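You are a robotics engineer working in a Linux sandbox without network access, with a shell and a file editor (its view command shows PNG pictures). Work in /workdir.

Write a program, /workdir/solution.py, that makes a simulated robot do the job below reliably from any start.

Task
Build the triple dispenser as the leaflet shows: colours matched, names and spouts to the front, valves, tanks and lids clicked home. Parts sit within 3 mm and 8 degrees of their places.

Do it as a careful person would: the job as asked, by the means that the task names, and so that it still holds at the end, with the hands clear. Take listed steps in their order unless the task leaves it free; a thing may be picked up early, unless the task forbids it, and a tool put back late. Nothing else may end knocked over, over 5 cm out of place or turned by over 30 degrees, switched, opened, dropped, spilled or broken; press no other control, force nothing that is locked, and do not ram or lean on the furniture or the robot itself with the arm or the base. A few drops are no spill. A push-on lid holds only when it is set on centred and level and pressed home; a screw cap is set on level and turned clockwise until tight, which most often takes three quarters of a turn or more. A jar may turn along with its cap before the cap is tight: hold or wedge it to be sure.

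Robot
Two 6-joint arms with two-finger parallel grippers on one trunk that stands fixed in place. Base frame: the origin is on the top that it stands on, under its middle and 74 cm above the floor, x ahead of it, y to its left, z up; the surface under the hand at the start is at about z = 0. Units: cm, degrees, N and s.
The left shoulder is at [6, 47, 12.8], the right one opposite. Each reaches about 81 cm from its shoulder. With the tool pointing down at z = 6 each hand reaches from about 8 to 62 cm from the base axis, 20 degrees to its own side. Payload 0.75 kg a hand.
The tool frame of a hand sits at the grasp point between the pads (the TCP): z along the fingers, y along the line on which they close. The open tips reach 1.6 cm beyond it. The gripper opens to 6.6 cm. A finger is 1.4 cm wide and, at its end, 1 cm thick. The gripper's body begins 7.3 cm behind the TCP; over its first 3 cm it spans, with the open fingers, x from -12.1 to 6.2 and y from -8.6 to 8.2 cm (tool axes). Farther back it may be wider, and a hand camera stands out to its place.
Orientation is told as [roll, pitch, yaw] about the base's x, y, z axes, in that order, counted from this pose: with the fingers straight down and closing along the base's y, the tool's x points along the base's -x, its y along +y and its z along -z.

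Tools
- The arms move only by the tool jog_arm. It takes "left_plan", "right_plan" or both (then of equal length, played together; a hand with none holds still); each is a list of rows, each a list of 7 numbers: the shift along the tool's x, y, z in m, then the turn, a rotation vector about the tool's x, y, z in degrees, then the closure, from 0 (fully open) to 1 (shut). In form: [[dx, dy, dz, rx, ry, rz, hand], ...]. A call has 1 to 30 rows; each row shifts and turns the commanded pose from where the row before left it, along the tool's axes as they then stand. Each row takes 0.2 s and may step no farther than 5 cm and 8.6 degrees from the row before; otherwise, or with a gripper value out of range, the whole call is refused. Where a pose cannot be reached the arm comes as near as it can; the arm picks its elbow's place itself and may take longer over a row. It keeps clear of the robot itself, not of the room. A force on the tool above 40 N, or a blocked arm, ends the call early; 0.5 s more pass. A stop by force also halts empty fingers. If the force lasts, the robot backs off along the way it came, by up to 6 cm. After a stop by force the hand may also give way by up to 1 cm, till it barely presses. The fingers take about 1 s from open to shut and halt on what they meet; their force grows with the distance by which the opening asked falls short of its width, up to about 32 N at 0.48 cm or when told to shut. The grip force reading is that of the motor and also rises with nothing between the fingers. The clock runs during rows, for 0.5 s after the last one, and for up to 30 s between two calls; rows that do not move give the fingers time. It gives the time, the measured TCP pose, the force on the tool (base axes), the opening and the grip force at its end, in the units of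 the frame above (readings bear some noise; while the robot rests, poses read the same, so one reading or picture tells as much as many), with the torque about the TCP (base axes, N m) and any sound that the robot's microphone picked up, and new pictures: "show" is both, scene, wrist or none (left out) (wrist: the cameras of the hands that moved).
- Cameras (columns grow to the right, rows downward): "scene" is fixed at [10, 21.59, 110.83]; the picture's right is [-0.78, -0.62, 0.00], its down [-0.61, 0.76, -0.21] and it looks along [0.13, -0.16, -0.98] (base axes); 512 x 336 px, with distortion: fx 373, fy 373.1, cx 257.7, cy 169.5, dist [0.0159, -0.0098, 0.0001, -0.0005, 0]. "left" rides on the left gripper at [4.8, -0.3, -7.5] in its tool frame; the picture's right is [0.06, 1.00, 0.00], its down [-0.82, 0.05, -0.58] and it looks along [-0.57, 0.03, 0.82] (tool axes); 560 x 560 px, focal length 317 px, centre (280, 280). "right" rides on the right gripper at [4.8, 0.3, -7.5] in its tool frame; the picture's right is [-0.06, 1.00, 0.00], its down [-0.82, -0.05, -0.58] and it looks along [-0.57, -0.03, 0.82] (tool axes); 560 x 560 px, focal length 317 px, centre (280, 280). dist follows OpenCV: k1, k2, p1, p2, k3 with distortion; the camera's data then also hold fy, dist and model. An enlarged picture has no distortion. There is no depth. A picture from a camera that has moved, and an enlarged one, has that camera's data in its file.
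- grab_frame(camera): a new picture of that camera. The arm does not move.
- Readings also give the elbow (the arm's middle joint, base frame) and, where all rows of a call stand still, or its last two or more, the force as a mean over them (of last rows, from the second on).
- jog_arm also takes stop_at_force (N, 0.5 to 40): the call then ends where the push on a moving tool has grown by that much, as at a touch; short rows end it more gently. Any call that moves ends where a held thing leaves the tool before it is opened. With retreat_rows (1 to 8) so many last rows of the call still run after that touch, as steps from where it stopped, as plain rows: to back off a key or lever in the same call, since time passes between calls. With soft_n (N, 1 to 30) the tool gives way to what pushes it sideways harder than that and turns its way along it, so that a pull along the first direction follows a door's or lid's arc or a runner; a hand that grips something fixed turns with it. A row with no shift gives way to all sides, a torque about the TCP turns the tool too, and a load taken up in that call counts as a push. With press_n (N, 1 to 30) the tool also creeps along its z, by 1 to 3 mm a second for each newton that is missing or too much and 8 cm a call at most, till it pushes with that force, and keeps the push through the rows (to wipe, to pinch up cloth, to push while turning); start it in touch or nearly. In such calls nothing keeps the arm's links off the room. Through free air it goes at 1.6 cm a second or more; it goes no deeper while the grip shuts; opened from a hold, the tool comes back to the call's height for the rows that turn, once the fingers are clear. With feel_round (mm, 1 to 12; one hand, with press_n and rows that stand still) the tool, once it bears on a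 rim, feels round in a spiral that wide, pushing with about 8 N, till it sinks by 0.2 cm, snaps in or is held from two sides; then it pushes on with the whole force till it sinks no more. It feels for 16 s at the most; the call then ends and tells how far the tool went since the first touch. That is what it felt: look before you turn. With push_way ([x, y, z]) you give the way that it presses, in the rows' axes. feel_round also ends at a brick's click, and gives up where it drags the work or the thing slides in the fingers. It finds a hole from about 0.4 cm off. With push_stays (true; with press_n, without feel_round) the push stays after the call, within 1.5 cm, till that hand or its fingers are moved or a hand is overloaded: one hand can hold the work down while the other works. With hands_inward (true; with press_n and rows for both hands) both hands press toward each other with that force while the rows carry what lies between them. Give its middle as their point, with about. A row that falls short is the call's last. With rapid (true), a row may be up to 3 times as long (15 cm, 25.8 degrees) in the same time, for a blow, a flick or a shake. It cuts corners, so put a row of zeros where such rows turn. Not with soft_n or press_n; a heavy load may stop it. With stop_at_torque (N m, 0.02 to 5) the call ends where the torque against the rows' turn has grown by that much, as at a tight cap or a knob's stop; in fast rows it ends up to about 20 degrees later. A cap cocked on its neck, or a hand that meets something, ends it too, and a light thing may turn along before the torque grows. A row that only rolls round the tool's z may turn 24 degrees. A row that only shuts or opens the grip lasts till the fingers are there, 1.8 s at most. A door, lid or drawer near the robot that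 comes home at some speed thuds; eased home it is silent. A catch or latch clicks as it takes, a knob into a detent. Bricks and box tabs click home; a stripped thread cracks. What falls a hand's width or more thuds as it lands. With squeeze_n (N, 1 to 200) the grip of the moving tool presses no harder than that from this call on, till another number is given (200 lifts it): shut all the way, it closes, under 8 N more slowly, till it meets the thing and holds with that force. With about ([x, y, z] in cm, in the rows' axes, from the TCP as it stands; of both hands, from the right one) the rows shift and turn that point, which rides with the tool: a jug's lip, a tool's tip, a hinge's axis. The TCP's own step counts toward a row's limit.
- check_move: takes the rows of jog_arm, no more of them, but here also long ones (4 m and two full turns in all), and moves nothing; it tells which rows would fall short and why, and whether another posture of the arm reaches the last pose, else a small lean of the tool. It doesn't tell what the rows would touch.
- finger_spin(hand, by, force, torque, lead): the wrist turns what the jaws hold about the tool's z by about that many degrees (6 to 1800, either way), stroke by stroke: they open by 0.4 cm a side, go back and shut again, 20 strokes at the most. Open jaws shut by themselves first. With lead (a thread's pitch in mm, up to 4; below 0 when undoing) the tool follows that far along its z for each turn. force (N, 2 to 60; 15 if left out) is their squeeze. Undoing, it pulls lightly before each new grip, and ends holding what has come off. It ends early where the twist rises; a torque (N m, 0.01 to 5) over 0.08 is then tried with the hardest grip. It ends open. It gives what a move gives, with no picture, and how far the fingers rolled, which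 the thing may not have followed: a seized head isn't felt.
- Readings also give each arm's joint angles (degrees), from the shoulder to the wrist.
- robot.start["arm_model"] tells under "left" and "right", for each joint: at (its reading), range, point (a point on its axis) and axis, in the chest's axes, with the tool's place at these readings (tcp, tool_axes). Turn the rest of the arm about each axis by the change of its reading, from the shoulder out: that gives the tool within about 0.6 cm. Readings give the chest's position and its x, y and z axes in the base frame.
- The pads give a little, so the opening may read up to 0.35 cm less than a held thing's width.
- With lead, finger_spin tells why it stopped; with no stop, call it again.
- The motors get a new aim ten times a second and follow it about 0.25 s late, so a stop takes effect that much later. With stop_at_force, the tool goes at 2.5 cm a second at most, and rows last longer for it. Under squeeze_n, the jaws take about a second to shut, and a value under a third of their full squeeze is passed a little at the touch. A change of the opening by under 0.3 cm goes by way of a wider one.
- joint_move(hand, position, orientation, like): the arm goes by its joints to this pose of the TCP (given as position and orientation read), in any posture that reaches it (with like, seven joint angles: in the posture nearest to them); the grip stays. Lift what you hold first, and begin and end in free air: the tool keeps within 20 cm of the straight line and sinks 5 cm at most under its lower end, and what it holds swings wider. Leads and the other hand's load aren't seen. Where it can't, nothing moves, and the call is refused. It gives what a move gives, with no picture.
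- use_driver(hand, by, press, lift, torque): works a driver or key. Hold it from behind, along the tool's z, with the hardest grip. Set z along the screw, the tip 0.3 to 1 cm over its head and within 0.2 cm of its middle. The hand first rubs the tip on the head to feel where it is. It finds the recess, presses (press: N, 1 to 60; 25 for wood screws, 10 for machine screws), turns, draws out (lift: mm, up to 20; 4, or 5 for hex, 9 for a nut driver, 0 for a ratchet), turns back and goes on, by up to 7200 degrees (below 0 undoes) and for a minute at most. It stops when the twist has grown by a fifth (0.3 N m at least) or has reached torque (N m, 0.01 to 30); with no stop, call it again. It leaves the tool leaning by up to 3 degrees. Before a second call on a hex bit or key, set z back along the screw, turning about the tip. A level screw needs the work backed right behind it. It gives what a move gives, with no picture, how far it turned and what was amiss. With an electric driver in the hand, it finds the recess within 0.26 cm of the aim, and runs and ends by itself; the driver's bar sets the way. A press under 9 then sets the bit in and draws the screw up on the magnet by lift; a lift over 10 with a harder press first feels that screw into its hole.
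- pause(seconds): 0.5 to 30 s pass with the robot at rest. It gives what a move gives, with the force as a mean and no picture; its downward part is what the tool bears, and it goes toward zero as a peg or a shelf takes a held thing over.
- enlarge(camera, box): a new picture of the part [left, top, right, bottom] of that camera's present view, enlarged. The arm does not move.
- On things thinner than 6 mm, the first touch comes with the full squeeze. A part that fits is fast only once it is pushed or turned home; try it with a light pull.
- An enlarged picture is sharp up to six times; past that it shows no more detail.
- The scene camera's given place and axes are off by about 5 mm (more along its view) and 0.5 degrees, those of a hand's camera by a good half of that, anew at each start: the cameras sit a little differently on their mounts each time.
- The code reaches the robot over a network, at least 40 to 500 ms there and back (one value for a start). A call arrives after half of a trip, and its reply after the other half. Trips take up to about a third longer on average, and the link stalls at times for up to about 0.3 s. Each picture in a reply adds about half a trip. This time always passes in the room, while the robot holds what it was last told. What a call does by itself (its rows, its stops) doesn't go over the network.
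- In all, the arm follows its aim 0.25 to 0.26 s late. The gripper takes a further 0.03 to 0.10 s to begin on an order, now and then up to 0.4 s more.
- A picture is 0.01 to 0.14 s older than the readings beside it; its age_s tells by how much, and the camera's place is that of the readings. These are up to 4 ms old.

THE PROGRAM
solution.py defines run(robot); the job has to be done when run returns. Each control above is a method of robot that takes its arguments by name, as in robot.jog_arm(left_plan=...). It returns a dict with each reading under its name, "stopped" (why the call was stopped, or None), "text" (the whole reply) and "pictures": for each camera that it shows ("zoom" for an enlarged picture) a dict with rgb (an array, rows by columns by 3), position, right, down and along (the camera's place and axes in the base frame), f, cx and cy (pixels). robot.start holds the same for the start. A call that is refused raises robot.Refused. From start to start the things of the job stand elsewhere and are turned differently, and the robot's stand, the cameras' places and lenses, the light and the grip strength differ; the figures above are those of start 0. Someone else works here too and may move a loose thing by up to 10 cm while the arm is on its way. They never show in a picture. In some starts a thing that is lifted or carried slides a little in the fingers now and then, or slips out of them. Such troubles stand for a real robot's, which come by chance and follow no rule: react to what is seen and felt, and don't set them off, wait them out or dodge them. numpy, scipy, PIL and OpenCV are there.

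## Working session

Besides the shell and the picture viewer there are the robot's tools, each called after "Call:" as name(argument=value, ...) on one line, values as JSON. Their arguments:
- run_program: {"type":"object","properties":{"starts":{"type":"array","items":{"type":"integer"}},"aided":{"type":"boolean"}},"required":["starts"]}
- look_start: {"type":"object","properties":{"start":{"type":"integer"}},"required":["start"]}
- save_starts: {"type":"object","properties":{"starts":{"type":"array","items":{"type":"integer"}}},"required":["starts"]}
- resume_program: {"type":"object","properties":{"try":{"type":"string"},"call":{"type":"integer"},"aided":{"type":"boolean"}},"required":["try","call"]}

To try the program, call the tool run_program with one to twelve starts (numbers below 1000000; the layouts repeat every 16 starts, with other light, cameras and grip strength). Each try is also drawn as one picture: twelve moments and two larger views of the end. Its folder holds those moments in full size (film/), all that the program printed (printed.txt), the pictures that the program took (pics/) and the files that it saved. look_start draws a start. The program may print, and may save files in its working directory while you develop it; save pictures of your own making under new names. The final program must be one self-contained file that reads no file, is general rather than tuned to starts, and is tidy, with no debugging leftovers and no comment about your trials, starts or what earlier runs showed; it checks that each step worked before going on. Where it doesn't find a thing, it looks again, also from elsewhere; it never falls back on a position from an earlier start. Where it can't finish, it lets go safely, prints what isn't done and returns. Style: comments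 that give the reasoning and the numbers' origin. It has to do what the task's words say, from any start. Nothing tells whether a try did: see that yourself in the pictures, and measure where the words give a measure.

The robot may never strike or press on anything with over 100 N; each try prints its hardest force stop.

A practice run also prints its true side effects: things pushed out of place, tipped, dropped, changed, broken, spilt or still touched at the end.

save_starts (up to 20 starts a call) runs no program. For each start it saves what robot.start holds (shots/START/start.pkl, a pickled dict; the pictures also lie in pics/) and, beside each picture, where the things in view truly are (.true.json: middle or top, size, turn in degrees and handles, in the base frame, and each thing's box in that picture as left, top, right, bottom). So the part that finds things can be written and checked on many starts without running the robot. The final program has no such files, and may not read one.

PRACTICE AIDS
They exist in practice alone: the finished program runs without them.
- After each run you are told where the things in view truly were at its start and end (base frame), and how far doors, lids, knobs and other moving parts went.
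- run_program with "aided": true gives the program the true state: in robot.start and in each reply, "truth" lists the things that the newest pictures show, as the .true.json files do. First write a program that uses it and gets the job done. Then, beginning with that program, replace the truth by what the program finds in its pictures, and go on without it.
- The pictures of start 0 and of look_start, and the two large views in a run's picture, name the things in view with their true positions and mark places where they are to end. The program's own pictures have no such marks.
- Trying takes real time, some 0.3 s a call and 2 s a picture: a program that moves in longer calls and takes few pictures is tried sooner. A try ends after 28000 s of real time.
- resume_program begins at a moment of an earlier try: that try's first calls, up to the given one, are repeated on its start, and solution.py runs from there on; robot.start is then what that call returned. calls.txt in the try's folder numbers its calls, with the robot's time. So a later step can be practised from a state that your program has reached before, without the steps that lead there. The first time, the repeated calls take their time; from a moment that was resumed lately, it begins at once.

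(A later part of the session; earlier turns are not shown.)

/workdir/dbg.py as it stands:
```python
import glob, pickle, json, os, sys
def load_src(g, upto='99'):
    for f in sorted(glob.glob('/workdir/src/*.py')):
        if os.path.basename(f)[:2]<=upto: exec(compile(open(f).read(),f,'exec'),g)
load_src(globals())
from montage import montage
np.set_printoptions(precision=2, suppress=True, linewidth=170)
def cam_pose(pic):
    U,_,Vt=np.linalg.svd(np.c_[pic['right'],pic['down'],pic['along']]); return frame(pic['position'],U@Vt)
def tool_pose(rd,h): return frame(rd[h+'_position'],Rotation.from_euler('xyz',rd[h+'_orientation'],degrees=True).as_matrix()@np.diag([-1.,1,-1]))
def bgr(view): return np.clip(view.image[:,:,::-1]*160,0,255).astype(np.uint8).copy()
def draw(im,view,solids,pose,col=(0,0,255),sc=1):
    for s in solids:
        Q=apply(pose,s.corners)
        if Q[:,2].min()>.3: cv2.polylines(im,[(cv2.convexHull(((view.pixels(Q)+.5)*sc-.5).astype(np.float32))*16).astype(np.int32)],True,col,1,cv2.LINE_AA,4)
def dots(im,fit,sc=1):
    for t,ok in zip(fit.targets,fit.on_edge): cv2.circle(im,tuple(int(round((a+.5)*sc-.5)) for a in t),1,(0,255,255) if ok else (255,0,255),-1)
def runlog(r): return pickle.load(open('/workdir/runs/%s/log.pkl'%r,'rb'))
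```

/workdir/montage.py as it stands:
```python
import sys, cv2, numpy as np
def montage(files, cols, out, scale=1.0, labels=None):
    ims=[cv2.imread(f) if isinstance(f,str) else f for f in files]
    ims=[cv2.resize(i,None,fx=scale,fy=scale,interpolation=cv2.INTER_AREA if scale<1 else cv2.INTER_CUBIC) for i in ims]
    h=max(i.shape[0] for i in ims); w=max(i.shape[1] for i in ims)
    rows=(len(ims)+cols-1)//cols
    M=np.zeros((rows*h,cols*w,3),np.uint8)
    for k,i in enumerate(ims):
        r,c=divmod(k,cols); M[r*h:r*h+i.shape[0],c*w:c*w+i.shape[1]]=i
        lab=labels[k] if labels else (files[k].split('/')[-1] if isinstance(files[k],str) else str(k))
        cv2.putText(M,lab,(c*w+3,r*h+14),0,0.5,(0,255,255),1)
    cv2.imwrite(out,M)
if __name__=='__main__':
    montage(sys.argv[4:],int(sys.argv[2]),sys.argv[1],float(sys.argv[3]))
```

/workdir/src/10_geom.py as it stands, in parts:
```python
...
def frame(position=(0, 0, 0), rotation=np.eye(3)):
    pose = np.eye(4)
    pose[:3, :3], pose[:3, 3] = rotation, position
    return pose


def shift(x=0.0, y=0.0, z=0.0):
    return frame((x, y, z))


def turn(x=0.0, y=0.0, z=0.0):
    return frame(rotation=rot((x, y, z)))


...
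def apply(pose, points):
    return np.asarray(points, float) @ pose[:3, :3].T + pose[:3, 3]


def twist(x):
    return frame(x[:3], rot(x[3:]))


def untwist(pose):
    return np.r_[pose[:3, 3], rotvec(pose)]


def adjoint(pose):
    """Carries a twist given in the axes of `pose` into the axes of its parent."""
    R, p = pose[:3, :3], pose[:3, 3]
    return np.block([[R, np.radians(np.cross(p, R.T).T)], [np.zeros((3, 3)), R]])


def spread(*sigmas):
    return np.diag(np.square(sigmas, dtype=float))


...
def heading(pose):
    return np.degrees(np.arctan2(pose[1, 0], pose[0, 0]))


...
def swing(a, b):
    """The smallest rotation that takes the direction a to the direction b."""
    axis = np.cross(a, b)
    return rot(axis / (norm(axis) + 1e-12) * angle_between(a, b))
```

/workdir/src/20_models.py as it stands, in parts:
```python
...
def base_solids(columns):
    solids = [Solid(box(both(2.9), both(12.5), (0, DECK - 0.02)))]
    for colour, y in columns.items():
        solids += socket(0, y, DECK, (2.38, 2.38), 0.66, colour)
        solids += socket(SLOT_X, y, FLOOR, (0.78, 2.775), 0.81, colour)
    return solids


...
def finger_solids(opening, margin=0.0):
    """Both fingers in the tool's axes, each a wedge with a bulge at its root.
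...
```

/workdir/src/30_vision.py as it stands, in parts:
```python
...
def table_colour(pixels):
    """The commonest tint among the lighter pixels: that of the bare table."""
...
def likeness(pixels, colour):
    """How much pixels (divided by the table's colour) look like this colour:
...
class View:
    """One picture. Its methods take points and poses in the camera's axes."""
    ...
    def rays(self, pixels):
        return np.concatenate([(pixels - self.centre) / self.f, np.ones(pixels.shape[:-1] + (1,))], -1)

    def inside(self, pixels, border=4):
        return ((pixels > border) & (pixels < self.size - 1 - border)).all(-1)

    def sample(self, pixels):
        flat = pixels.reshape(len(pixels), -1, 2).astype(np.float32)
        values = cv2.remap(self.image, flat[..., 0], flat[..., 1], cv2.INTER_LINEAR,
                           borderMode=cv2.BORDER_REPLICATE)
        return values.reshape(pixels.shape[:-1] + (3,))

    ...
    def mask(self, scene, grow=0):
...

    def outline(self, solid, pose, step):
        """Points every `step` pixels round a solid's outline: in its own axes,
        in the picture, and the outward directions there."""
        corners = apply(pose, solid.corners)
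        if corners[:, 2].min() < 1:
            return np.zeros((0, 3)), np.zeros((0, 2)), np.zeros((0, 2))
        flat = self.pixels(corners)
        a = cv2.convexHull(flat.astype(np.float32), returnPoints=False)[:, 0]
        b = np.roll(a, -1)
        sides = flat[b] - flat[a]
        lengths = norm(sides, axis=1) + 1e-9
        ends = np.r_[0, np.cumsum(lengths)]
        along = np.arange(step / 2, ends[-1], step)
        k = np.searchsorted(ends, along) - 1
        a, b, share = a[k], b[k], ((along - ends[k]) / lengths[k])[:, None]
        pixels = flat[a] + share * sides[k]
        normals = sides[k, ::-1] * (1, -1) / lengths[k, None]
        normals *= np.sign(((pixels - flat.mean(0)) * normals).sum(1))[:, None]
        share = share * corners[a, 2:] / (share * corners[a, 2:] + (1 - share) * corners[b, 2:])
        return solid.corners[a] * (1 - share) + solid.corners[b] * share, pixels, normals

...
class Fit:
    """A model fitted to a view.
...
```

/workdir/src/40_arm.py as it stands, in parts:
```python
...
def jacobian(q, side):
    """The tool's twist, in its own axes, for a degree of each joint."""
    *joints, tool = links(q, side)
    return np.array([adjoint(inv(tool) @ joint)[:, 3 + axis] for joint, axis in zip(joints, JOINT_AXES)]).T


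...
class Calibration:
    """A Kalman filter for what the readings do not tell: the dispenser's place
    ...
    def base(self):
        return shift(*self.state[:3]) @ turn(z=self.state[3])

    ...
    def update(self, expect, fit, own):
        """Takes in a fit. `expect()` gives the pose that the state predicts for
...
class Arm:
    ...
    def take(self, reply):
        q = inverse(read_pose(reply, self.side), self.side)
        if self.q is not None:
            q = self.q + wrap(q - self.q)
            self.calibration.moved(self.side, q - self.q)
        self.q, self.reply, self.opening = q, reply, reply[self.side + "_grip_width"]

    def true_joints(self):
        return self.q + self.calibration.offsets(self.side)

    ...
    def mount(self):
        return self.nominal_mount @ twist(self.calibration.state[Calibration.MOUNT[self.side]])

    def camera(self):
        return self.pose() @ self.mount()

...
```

View /workdir/v/a.png

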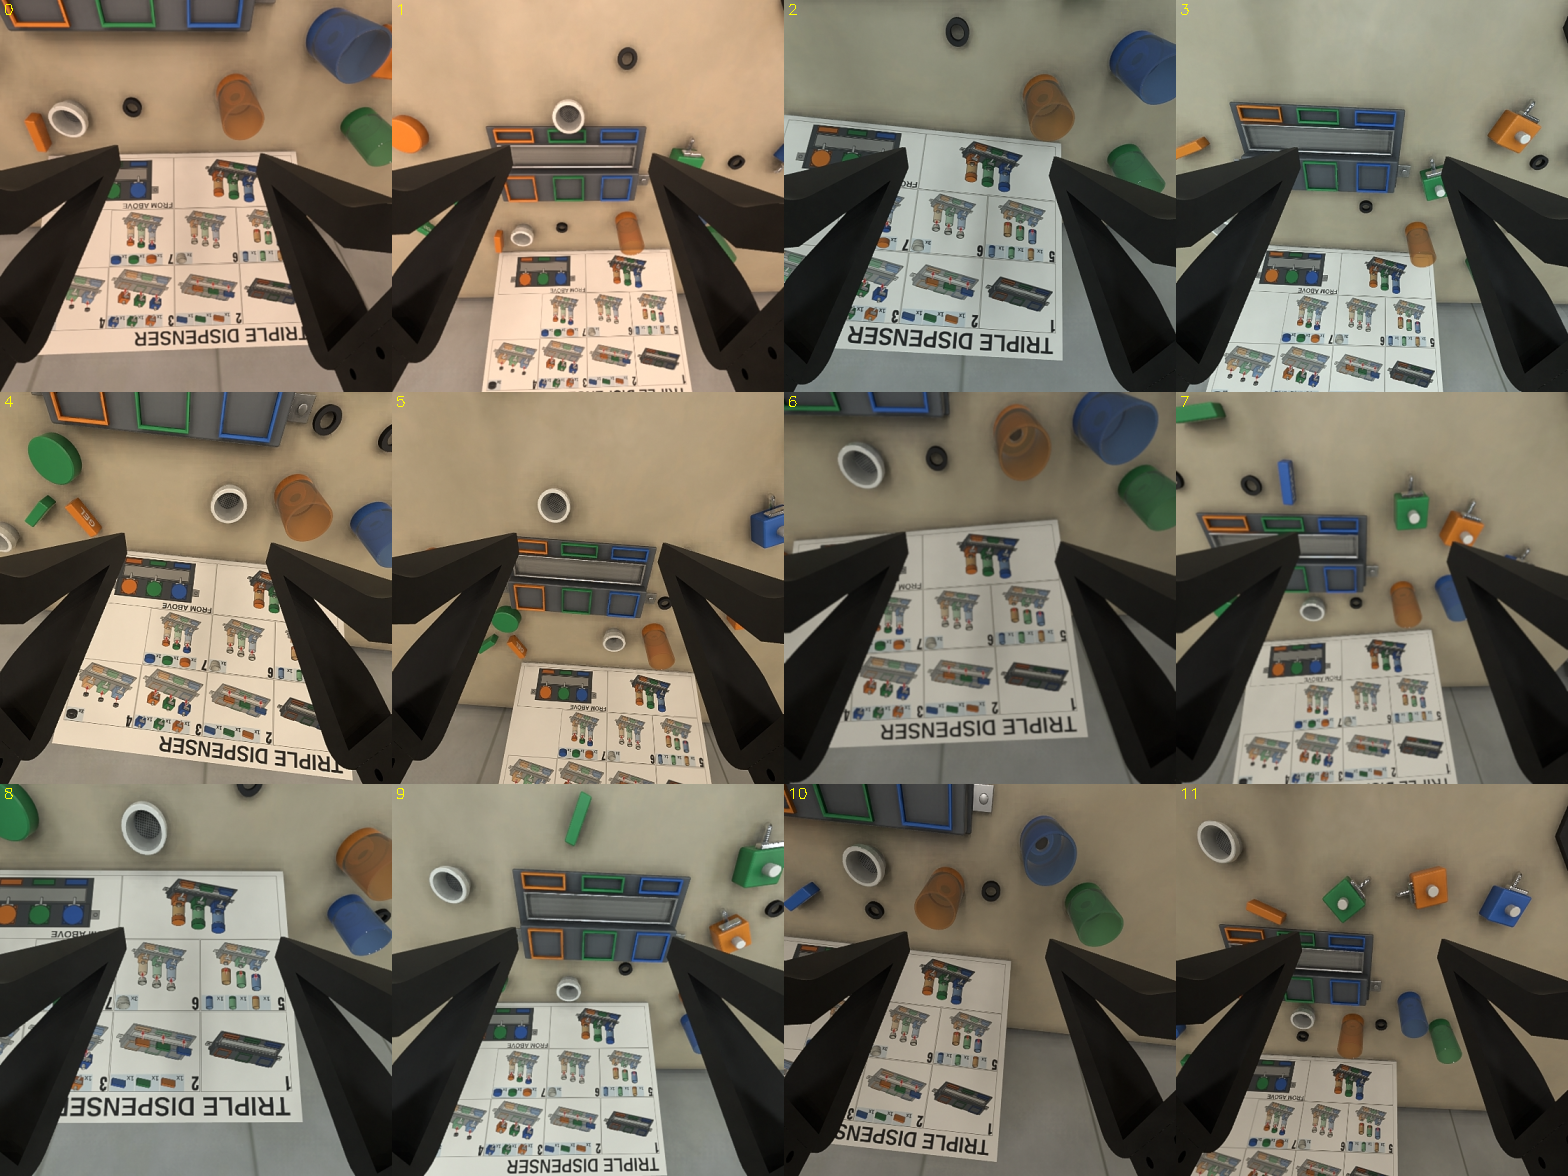

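```bash
cd /workdir && cat > src/50_eye.py <<'E'


# ---------------------------------------------------------------------------
# The hand cameras, tied to the calibration.
# ---------------------------------------------------------------------------

# What no model of a fixed thing gets right: shifts and turns of its fit.
MODEL_ERROR = spread(0.025, 0.025, 0.04, 0.15, 0.15, 0.08)


class Eye:
    """The camera on an arm's hand, with its latest picture."""

    def __init__(self, arm):
        self.arm, self.calibration = arm, arm.calibration
        picture = arm.robot.start["pictures"][arm.side]
        # The fingers fill the sides of a picture from row 205 down; the table shows above them.
        self.white = table_colour(picture["rgb"][:200].reshape(-1, 3))
        self.view = View(picture, self.white)
        self.find_mount()

    def look(self):
        reply = self.arm.robot.grab_frame(camera=self.arm.side)
        self.arm.take(reply)
        self.view = View(reply["pictures"][self.arm.side], self.white)

    def zoom(self, point, radius):
        """An enlarged view of a ball round a point."""
        seen = apply(inv(self.arm.camera()), point)
        half = np.clip(self.view.f * radius / max(seen[2], 1), self.view.size[0] / 12, self.view.size[0] / 2 - 1)
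        middle = np.clip(self.view.pixels(seen), half, self.view.size - half)
        box = [int(round(value)) for value in (*(middle - half), *(middle + half))]
        return View(self.arm.robot.enlarge(camera=self.arm.side, box=box)["pictures"]["zoom"], self.white)

    def find_mount(self):
        """The fingers' outline tells how the camera really sits on the hand."""
        rows = Calibration.MOUNT[self.arm.side]

        def expect():
            slopes = np.zeros((6, 40))
            slopes[:, rows] = -adjoint(self.arm.mount())
            return inv(self.arm.mount()), slopes

        pose, slopes = expect()
        fit = Fit(self.view, finger_solids(self.arm.opening), pose, slopes @ self.calibration.cov @ slopes.T,
                  reaches=(30, 22, 12, 6, 3, 3), step=3)
        if fit.support > 0.8:
            self.calibration.update(expect, fit, spread(0.02, 0.02, 0.03, 0.05, 0.05, 0.05))

    def fingers(self, margin=0.12):
        return [(solid, inv(self.arm.mount())) for solid in finger_solids(self.arm.opening, margin)]

    def scene(self, things):
        """These things as (solid, pose) in the camera's axes."""
        to_camera = inv(self.arm.camera())
        return [(solid, to_camera @ thing.pose) for thing in things for solid in thing.solids]

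    def expectation(self, pose, on_base):
        """A function that predicts where the camera sees a pose, given in the
        dispenser's axes or the robot's, and how that depends on the calibration."""
        side = self.arm.side

        def expect():
            slopes = np.zeros((6, 40))
            world = self.calibration.base() @ pose if on_base else pose
            if on_base:
                slopes[:, Calibration.BASE] = adjoint(inv(world) @ frame(self.calibration.state[:3]))[:, [0, 1, 2, 5]]
            joints = -adjoint(inv(world) @ self.arm.pose()) @ jacobian(self.arm.true_joints(), side)
            slopes[:, Calibration.OFFSETS[side]] = slopes[:, Calibration.PLAY[side]] = joints
            slopes[:, Calibration.MOUNT[side]] = -adjoint(inv(world) @ self.arm.camera())
            return inv(self.arm.camera()) @ world, slopes

        return expect

    def fit(self, solids, expect, own, others, view=None, start=None):
        """Fits solids near where they are expected, searching as far as that is in doubt."""
        view = view or self.view
        pose, slopes = expect()
        cov = 2 * slopes @ self.calibration.cov @ slopes.T + own
        corners = np.concatenate([solid.corners for solid in solids if solid.colour])
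        seen = apply(pose, corners)
        corners = corners[view.inside(view.pixels(seen), -40) & (seen[:, 2] > 1)]
        doubt = 0.0
        for change in np.linalg.cholesky(cov).T:
            moved = view.pixels(apply(pose @ twist(change), corners)) - view.pixels(apply(pose, corners))
            doubt += (moved ** 2).sum(1).mean() if len(corners) else 0
        reach = int(np.clip(2.5 * doubt ** 0.5, 5, 60))
        if start is None:
            start = view.align(solids, pose, others, reach)[0] if reach > 9 else pose
        return Fit(view, solids, start, cov, others, reaches=(min(reach, 14), min(reach, 8), 5, 3, 3))

    def find_dispenser(self):
        """Searches the picture, redrawn as from above, for the three coloured
        pairs of rims. Gives a score (near 3 for a clear view), pose and colour order."""
        per_cm, best = 2.5, (0.0, None, None)
        steps = np.arange(-34, 34, 1 / per_cm)
        across = np.abs(np.arange(-10, 11)) / per_cm
        for yaw in range(-24, 25, 4):
            ahead = shift(34, 0, 0) @ turn(z=yaw)
            columns = dict.fromkeys(COLOURS, 0.0)
            for x, z, (a, b) in ((0, DECK + 0.66, (2.5, 2.5)), (SLOT_X, FLOOR + 0.81, (0.9, 2.9))):
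                grid = np.stack(np.meshgrid(steps + x, steps, [z], indexing="ij"), -1)[:, :, 0]
                pixels = self.view.pixels(apply(inv(self.arm.camera()) @ ahead, grid))
                above = self.view.sample(pixels)
                off_rim = np.maximum(across[:, None] - a, across - b)
                near, far = np.exp(-(off_rim / 0.4) ** 2), np.exp(-off_rim ** 2)
                for colour in COLOURS:
                    like = likeness(above, colour).clip(0, 1) * self.view.inside(pixels)
                    rim = cv2.filter2D(like, -1, near / near.sum() - far / far.sum())
                    columns[colour] = columns[colour] + np.sqrt(cv2.dilate(rim, None).clip(0))
            for order in itertools.permutations(COLOURS):
                total = sum(np.roll(columns[colour], round(k * PITCH * per_cm), 1) for colour, k in zip(order, (-1, 0, 1)))
                _, score, _, (j, i) = cv2.minMaxLoc(cv2.GaussianBlur(total, (0, 0), 1))
                if score > best[0]:
                    best = score, ahead @ shift(steps[i], steps[j]), order
        return best
E
python3 - <<'E'
s=open('/workdir/src/30_vision.py').read()
s=s.replace('''    def outline(self, solid, pose, step):''','''    def align(self, solids, pose, others, reach):
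        """Slides a model up to `reach` pixels to where its colours stand out
        most from what surrounds it. Gives the new pose and that contrast."""
        drawn = self.mask([(solid, pose) for solid in solids if solid.colour])
        if not drawn.any():
            return pose, 0.0
        x, y, width, height = cv2.boundingRect(drawn.astype(np.uint8))
        room = reach + 6
        window = np.s_[max(y - room, 0):y + height + room, max(x - room, 0):x + width + room]
        free, total = ~self.mask(others)[window], 0.0
        for colour in {solid.colour for solid in solids} - {None}:
            shape = self.mask([(solid, pose) for solid in solids if solid.colour == colour and not solid.hole])
            shape = (shape & ~self.mask([(solid, pose) for solid in solids if solid.hole]))[window].astype(np.float32)
            pattern = shape - cv2.GaussianBlur(shape, (0, 0), 3)
            like = likeness(self.image[window], colour).clip(0, 1.3)
            detail = cv2.copyMakeBorder((like - cv2.GaussianBlur(like, (0, 0), 8)) * free, *[reach] * 4, cv2.BORDER_CONSTANT)
            total = total + cv2.matchTemplate(detail, pattern, cv2.TM_CCORR) / (np.abs(pattern).sum() + 30)
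        _, contrast, _, place = cv2.minMaxLoc(total)
        middle = np.array([x + width / 2, y + height / 2])
        return frame(rotation=swing(self.rays(middle), self.rays(middle + place - reach))) @ pose, contrast

    def outline(self, solid, pose, step):''')
open('/workdir/src/30_vision.py','w').write(s)
E
cat >> dbg.py <<'E'
class Replay:
    """stands in for the robot, from a log of pictures"""
    def __init__(s,start): s.start=start; s.next=None
    def grab_frame(s,camera): return dict(s.next['read'],pictures={camera:s.next['pic']})
def start_of(s): return pickle.load(open('/workdir/shots/%d/start.pkl'%s,'rb'))
def truth_of(s):
    T={}
    for f in glob.glob('/workdir/shots/%d/pics/*.true.json'%s):
        for t in json.load(open(f))['things']: T[(t['name'],tuple(t['centre']))]=t
    return list(T.values())
E
sed -i '1s/^/import os; os.environ["OPENBLAS_NUM_THREADS"]="1"\n/' dbg.py
cat > t.py <<'E'
from dbg import *
import time
L={l['name']:l for l in runlog('004_start9')}
k=[n for n in L if n.endswith('z')][0]
print({a:b for a,b in L[k]['pic'].items() if a!='rgb'},{a:b for a,b in L[k[:-1]]['pic'].items() if a!='rgb'})
out={}
for s in range(12):
    rb=Replay(start_of(s)); cal=Calibration(); eyes={h:Eye(Arm(rb,h,cal)) for h in SHOULDERS}
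    L={l['name']:l for l in runlog('006_start%d'%s)}
    rb.next=L['sL4']; e=eyes['left']; e.look(); t=time.time(); sc,D,order=e.find_dispenser(); t=time.time()-t
    cal.state[:4]=*D[:3,3],heading(D); S=base_solids(dict(zip(order,(PITCH,0,-PITCH)))); o=[]
    for n in 'sL4 cL0 cL2 cL8 cL7 cL5 cL1 sR3 cR0 cR1 cR3 cR4'.split():
        if n not in L: continue
        rb.next=L[n]; e=eyes[L[n]['hand']]; e.look(); ex=e.expectation(np.eye(4),True); p0=ex()[0]
        f=e.fit(S,ex,MODEL_ERROR,e.fingers())
        if f.support>.65 and f.hits>80: cal.update(ex,f,MODEL_ERROR)
        o.append('%s %d %.2f %.2f'%(n,f.seen,f.support,norm(untwist(inv(p0)@f.pose)[:3])))
    print(s,'%.2f %.1fs'%(sc,t),cal.state[:4],' | '.join(o)); out[s]=cal.state,cal.cov
pickle.dump(out,open('cal.pkl','wb'))
E
python3 t.py
```

```text
Traceback (most recent call last):
  File "/workdir/t.py", line 5, in <module>
    print({a:b for a,b in L[k]['pic'].items() if a!='rgb'},{a:b for a,b in L[k[:-1]]['pic'].items() if a!='rgb'})
                                                                           ~^^^^^^^^
KeyError: 'f'
```

```bash
cd /workdir && sed -i "s/if n.endswith('z')\]/if n.endswith('z') and n[:-1] in L]/" t.py && python3 t.py
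```

```text
{'position': array([25.2 , -5.37,  6.82]), 'right': array([ 1.  , -0.05,  0.05]), 'down': array([-0.05, -0.17,  0.98]), 'along': array([-0.04, -0.98, -0.17]), 'f': 1268.1, 'cx': 252.0, 'cy': 412.0, 'age_s': 0.042} {'position': array([25.19, -5.38,  6.82]), 'right': array([ 1.  , -0.05,  0.05]), 'down': array([-0.05, -0.17,  0.98]), 'along': array([-0.04, -0.98, -0.17]), 'f': 317.0, 'cx': 280.0, 'cy': 280.0, 'age_s': 0.037}
0 2.82 2.2s [36.17 10.06 -0.25 -0.04] sL4 501 0.99 0.20 | cL0 631 0.96 0.26 | cL2 528 0.87 0.71 | cL8 547 0.96 0.43 | cL7 483 0.90 0.31 | cL5 445 0.82 0.18 | cL1 252 0.89 0.16 | sR3 189 0.87 1.02 | cR0 365 0.94 0.15 | cR1 518 0.94 0.15 | cR3 261 0.82 0.23 | cR4 182 0.60 0.47
1 2.55 1.8s [31.25  4.92 -0.08 -0.06] sL4 478 0.95 0.24 | cL0 414 0.91 0.28 | cL2 358 0.83 0.36 | cL8 520 0.93 0.34 | cL7 479 0.89 0.40 | cL5 277 0.81 0.18 | cL1 346 0.91 0.23 | sR3 329 0.95 0.39 | cR0 520 0.89 0.47 | cR1 413 0.88 0.11 | cR3 319 0.83 0.09 | cR4 357 0.78 0.20
2 2.73 1.9s [31.47 15.27 -0.2   0.28] sL4 517 0.97 0.12 | cL0 492 0.89 0.16 | cL2 567 0.91 0.34 | cL8 402 0.88 0.36 | cL7 635 0.97 0.30 | cL5 371 0.78 0.30 | cL1 53 0.98 0.17 | sR3 173 0.96 1.79 | cR0 270 0.89 0.56 | cR1 512 0.91 0.03 | cR3 242 0.86 0.32 | cR4 186 0.77 0.38
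3 2.86 2.9s [36.7   9.73 -0.18 -0.16] sL4 452 0.99 0.30 | cL0 556 0.92 0.46 | cL2 547 0.85 0.51 | cL8 560 0.85 0.37 | cL7 471 0.95 0.35 | cL5 493 0.75 0.16 | cL1 259 0.88 0.14 | sR3 138 0.96 3.09 | cR0 364 0.96 0.82 | cR1 545 0.91 0.25 | cR3 258 0.87 0.61 | cR4 214 0.78 0.55
4 2.86 1.8s [36.58  9.61 -0.32 -0.42] sL4 489 0.99 0.26 | cL0 618 0.90 0.37 | cL2 556 0.88 0.46 | cL8 582 0.92 0.35 | cL7 492 0.84 0.28 | cL5 493 0.81 0.20 | cL1 258 0.90 0.12 | sR3 207 0.95 1.55 | cR0 387 0.95 0.03 | cR1 522 0.93 0.09 | cR3 271 0.87 0.16 | cR4 200 0.69 0.31
5 2.75 2.2s [35.96 10.11 -0.25  0.35] sL4 496 0.98 0.51 | cL0 625 0.93 0.25 | cL2 530 0.82 0.53 | cL8 602 0.84 0.34 | cL7 497 0.95 0.21 | cL5 474 0.78 0.17 | cL1 285 0.87 0.15 | sR3 203 0.96 2.05 | cR0 392 0.95 0.50 | cR1 544 0.90 0.21 | cR3 260 0.91 0.19 | cR4 197 0.63 0.30
6 2.69 2.4s [36.15  0.07 -0.29  0.05] sL4 470 0.96 0.73 | cL0 417 0.98 0.35 | cL2 417 0.86 0.44 | cL8 489 0.88 0.39 | cL7 285 0.84 0.44 | cL5 230 0.78 0.22 | cL1 504 0.88 0.10 | sR3 320 0.84 1.11 | cR0 597 0.89 0.34 | cR1 393 0.85 0.14 | cR3 305 0.77 0.16 | cR4 424 0.75 0.33
7 2.42 2.5s [31.5  15.34 -0.18  0.35] sL4 459 0.97 0.12 | cL0 429 0.94 0.21 | cL2 583 0.91 0.72 | cL8 391 0.86 0.33 | cL7 677 0.96 0.52 | cL5 397 0.77 0.24 | cL1 57 0.96 0.18 | sR3 172 0.97 1.34 | cR0 234 0.98 0.23 | cR1 505 0.96 0.13 | cR3 237 0.84 0.30 | cR4 175 0.69 0.33
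8 2.84 2.0s [36.07 15.7  -0.17  0.6 ] sL4 511 0.96 0.28 | cL0 667 0.90 0.35 | cL2 663 0.88 0.49 | cL8 517 0.85 0.24 | cL7 528 0.94 0.15 | cL5 513 0.75 0.27 | cL1 141 0.96 0.23 | sR3 138 0.83 0.57 | cR0 272 0.91 0.95 | cR1 530 0.95 0.08 | cR3 235 0.80 0.32 | cR4 131 0.71 0.10
9 1.93 3.9s [31.46 15.24 -0.29  0.22] sL4 366 0.99 0.17 | cL0 430 0.93 0.25 | cL2 583 0.92 0.32 | cL8 424 0.89 0.32 | cL7 703 0.98 0.32 | cL5 413 0.78 0.27 | cL1 22 1.00 0.26 | sR3 197 0.95 1.48 | cR0 273 0.88 0.60 | cR1 501 0.87 0.15 | cR3 246 0.90 0.30 | cR4 205 0.76 0.35
10 2.70 1.7s [35.82 -0.49 -0.21 -0.63] sL4 426 0.94 0.36 | cL0 404 0.97 0.40 | cL2 396 0.77 0.53 | cL8 489 0.80 0.36 | cL7 263 0.87 0.53 | cL5 284 0.71 0.26 | cL1 535 0.89 0.10 | sR3 272 0.88 4.05 | cR0 572 0.87 0.61 | cR1 411 0.86 0.27 | cR3 305 0.80 0.53 | cR4 418 0.77 0.29
11 2.80 2.9s [36.74  9.76 -0.27 -0.45] sL4 506 0.98 0.16 | cL0 604 0.95 0.32 | cL2 554 0.88 0.40 | cL8 588 0.91 0.46 | cL7 505 0.94 0.21 | cL5 494 0.78 0.27 | cL1 205 0.95 0.21 | sR3 227 0.95 0.92 | cR0 404 0.95 0.17 | cR1 512 0.94 0.13 | cR3 272 0.87 0.18 | cR4 184 0.73 0.44
```

```bash
cd /workdir && cat > t.py <<'E'
from dbg import *
C=pickle.load(open('cal.pkl','rb')); ims=[]
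for s,n in((3,'cL5'),(5,'cL2'),(4,'cL7')):
    rb=Replay(start_of(s)); cal=Calibration(); eyes={h:Eye(Arm(rb,h,cal)) for h in SHOULDERS}; cal.state,cal.cov=C[s]
    L={l['name']:l for l in runlog('006_start%d'%s)}; S=base_solids(dict(zip(COLOURS,(PITCH,0,-PITCH))))
    rb.next=L[n]; e=eyes[L[n]['hand']]; e.look(); ex=e.expectation(np.eye(4),True)
    f=e.fit(S,ex,MODEL_ERROR,e.fingers())
    im=cv2.resize(bgr(e.view),None,fx=4,fy=4,interpolation=cv2.INTER_CUBIC); draw(im,e.view,S[1:],f.pose,sc=4)
    for t,ok in zip(f.targets,f.on_edge): cv2.circle(im,tuple(int(round((a+.5)*4-.5)) for a in t),2,(0,255,255) if ok else (255,0,255),-1)
    lo=np.maximum(f.targets.min(0)*4-20,0).astype(int); ims.append(im[lo[1]:lo[1]+520,lo[0]:lo[0]+1500])
montage(ims,1,'v/a.png')
E
python3 t.py
```

```text
(no output)
```

View /workdir/v/a.png

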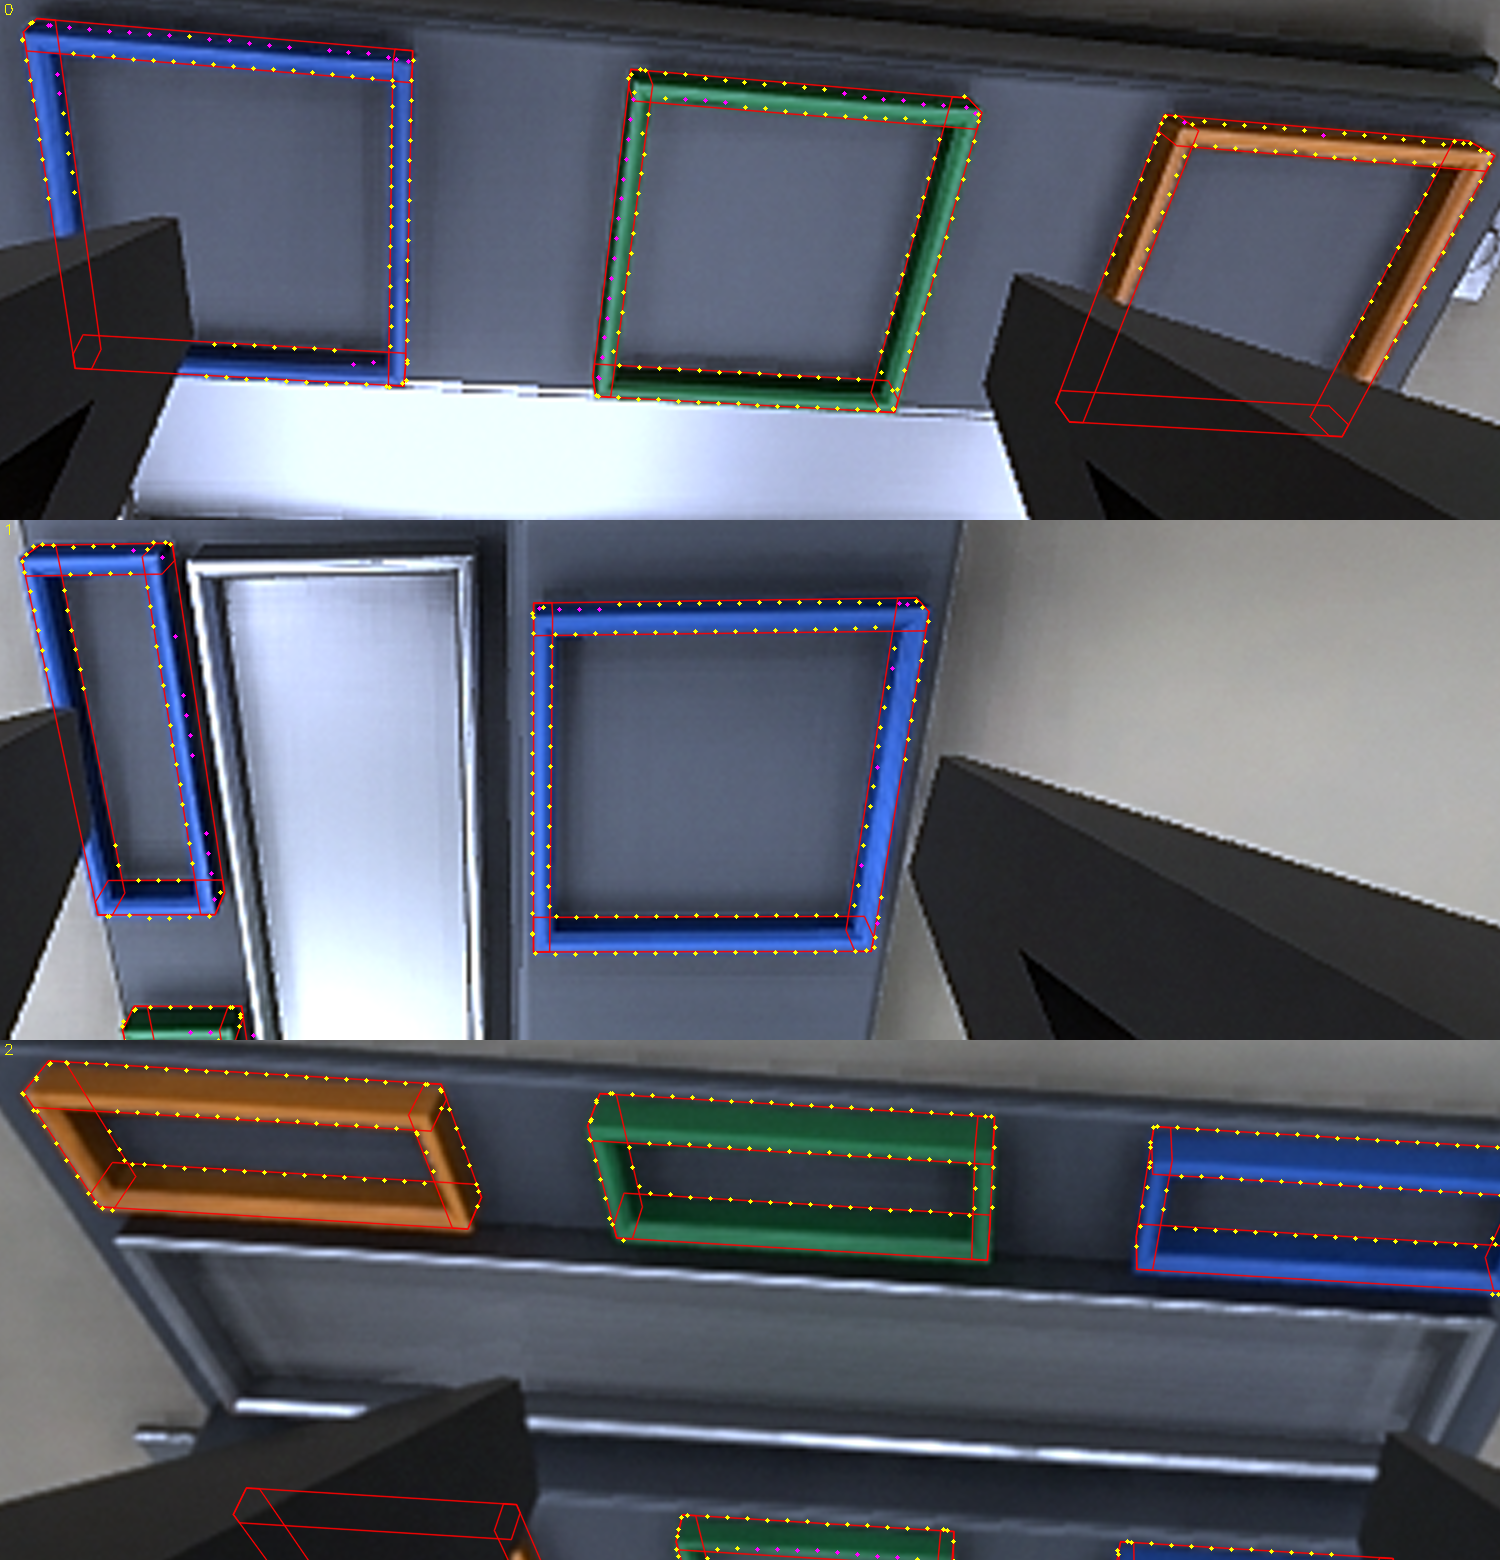

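```bash
cd /workdir && cat > t.py <<'E'
from dbg import *
C=pickle.load(open('cal.pkl','rb')); ims=[]
for s in range(12):
    rb=Replay(start_of(s)); cal=Calibration(); eyes={h:Eye(Arm(rb,h,cal)) for h in SHOULDERS}; cal.state,cal.cov=C[s]
    L={l['name']:l for l in runlog('006_start%d'%s)}
    acc=[]
    for n in('sL3','sL5','sL4','cL7','sR4'):
        rb.next=L[n]; e=eyes[L[n]['hand']]; e.look()
        X,Y=np.meshgrid(np.arange(5,45,.2),np.arange(-35,35,.2),indexing='ij')
        px=e.view.pixels(apply(inv(e.arm.camera())@cal.base(),np.stack([X,Y,0*X],-1)))
        im=e.view.sample(px); ok=e.view.inside(px)&(cv2.remap((~e.view.mask(e.fingers(.3))).astype(np.uint8),px[...,0].astype(np.float32),px[...,1].astype(np.float32),0)>0)
        im[~ok]=np.nan; acc.append(im)
    im=np.nan_to_num(np.nanmedian(acc,0)); im=np.clip(im[::-1,::-1,::-1]*160,0,255).astype(np.uint8).copy()
    for x in range(10,45,5): cv2.putText(im,'- %d'%x,(0,int((45-x)*5)+4),0,.4,(0,0,255))
    for y in range(-30,35,10): cv2.putText(im,'|%d'%y,(int((35-y)*5)-2,195),0,.4,(0,0,255))
    ims.append(im)
montage(ims,3,'v/a.png',1.4)
E
python3 t.py 2>/dev/null
```

```text
(no output)
```

View /workdir/v/a.png

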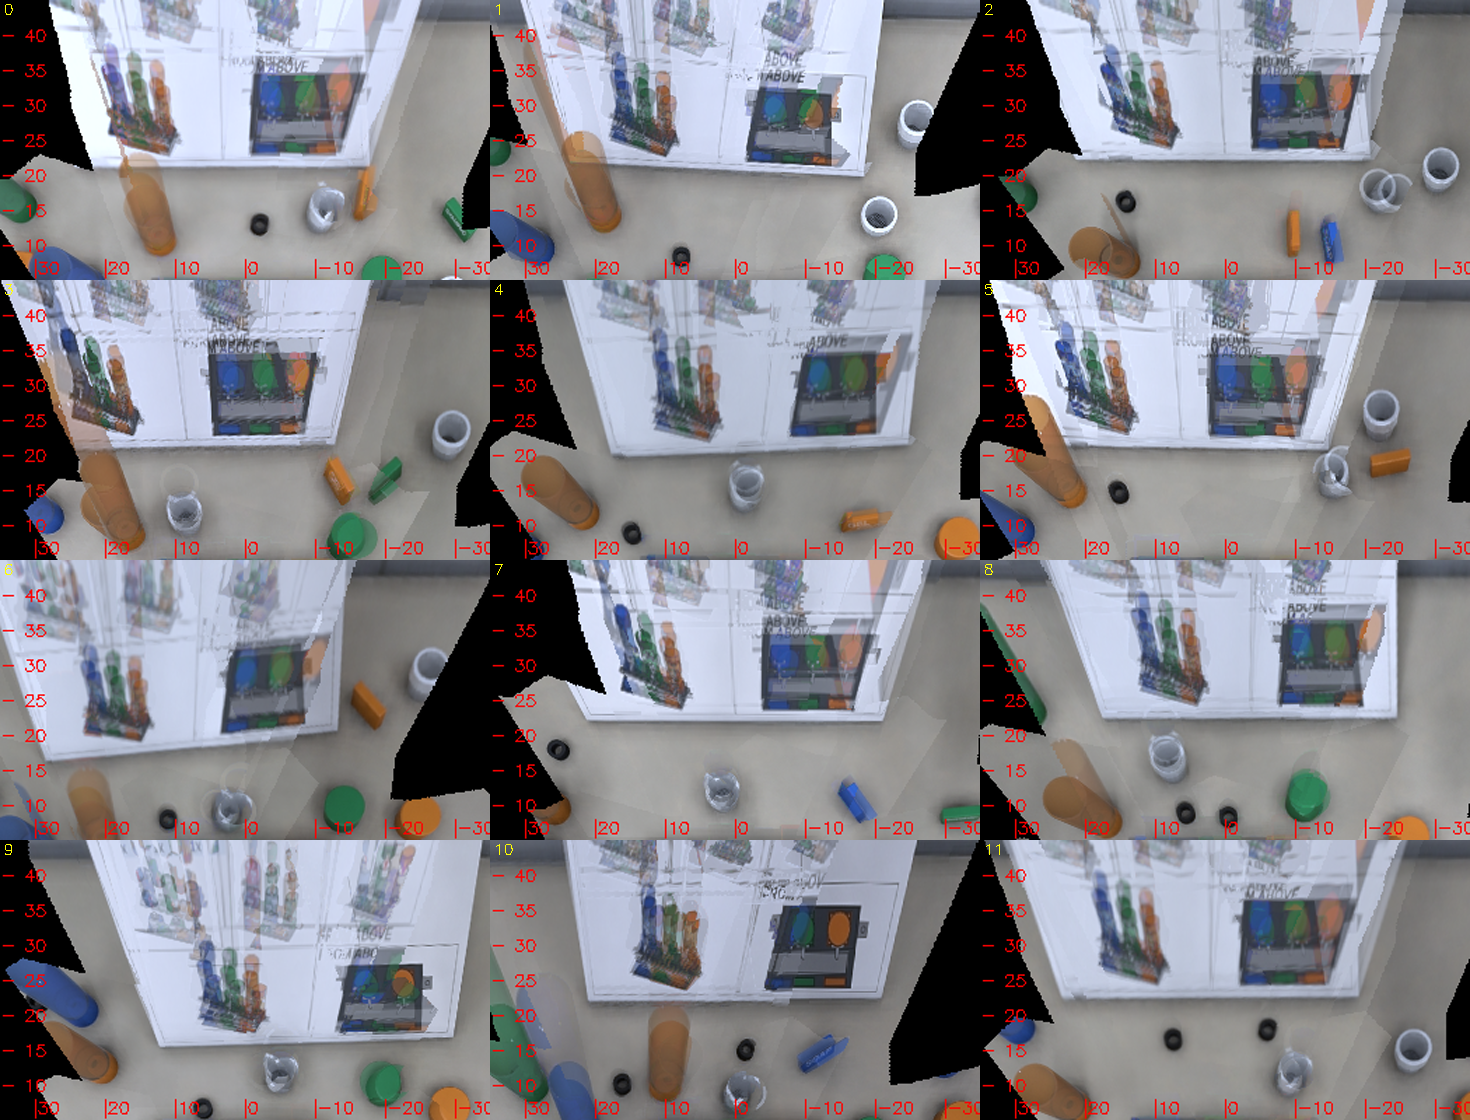

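```bash
cd /workdir && cat > t.py <<'E'
from dbg import *
from scipy.optimize import minimize
C=pickle.load(open('cal.pkl','rb')); ims=[]
for s,init in((0,(21.2,3,0)),(9,(16.2,-9,1.5)),(6,(18.5,7,5)),(4,(21,-3.5,2))):
    rb=Replay(start_of(s)); cal=Calibration(); eyes={h:Eye(Arm(rb,h,cal)) for h in SHOULDERS}; cal.state,cal.cov=C[s]
    L={l['name']:l for l in runlog('006_start%d'%s)}; V=[]
    for n in('sL0','sL1','sL2','sL3','sL5','sL4','cL7','sR4','sR3'):
        rb.next=L[n]; e=eyes[L[n]['hand']]; e.look(); V.append((e.view,inv(e.arm.camera())@cal.base(),~e.view.mask(e.fingers(.3)),likeness(e.view.image,'white').clip(0,1.2)))
    def pts(p,d):
        w,H=p[3]/2-d,p[5]-d; a=np.linspace(0,1,40)
        P=np.r_[np.c_[0*a+d,w*(2*a-1)],np.c_[0*a+H,w*(2*a-1)],np.c_[d+a*(H-d),0*a+w],np.c_[d+a*(H-d),0*a-w]]
        return apply(shift(p[0],p[1])@turn(z=p[2])@turn(y=-p[4]),np.c_[P,0*P[:,0]])
    def f(p,d):
        t=0
        for v,T,fr,lk in V:
            a,b=(v.pixels(apply(T,pts(p,x))).astype(np.float32) for x in(d,-d)); ok=v.inside(a)&v.inside(b)
            g=lambda im,u: cv2.remap(im.astype(np.float32),u[None,:,0],u[None,:,1],1)[0]
            t+=((g(lk,a)-g(lk,b)).clip(-.5,.5)*ok*g(fr,a)*g(fr,b)).sum()
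        return -t
    best=min((minimize(f,[*init,42,t,H],args=(.8,),method='Powell',options=dict(maxfev=150)) for t,H in((45,35),(55,30),(35,40),(55,40))),key=lambda r:r.fun)
    r=minimize(f,best.x,args=(.4,),method='Nelder-Mead',options=dict(maxfev=400)); print(s,r.x,r.fun)
    for v,T,_,_ in V[1:7:2]:
        im=bgr(v)
        for u in v.pixels(apply(T,pts(r.x,0))): cv2.circle(im,tuple(int(a) for a in u),2,(0,0,255),-1)
        ims.append(im)
montage(ims,6,'v/a.png',.5)
E
time python3 t.py
```

```text
0 [21.33  3.02 -0.34 41.83 59.79 30.51] -265.6013488769531
9 [15.92 -9.05  1.38 42.08 59.68 19.92] -219.18507385253906
6 [18.06  7.55  4.87 41.69 59.06 30.55] -208.77566528320312
4 [20.47 -3.9   1.91 42.08 61.42 16.62] -255.54110717773438
real	2m30.404s
user	2m2.850s
sys	0m1.586s
```

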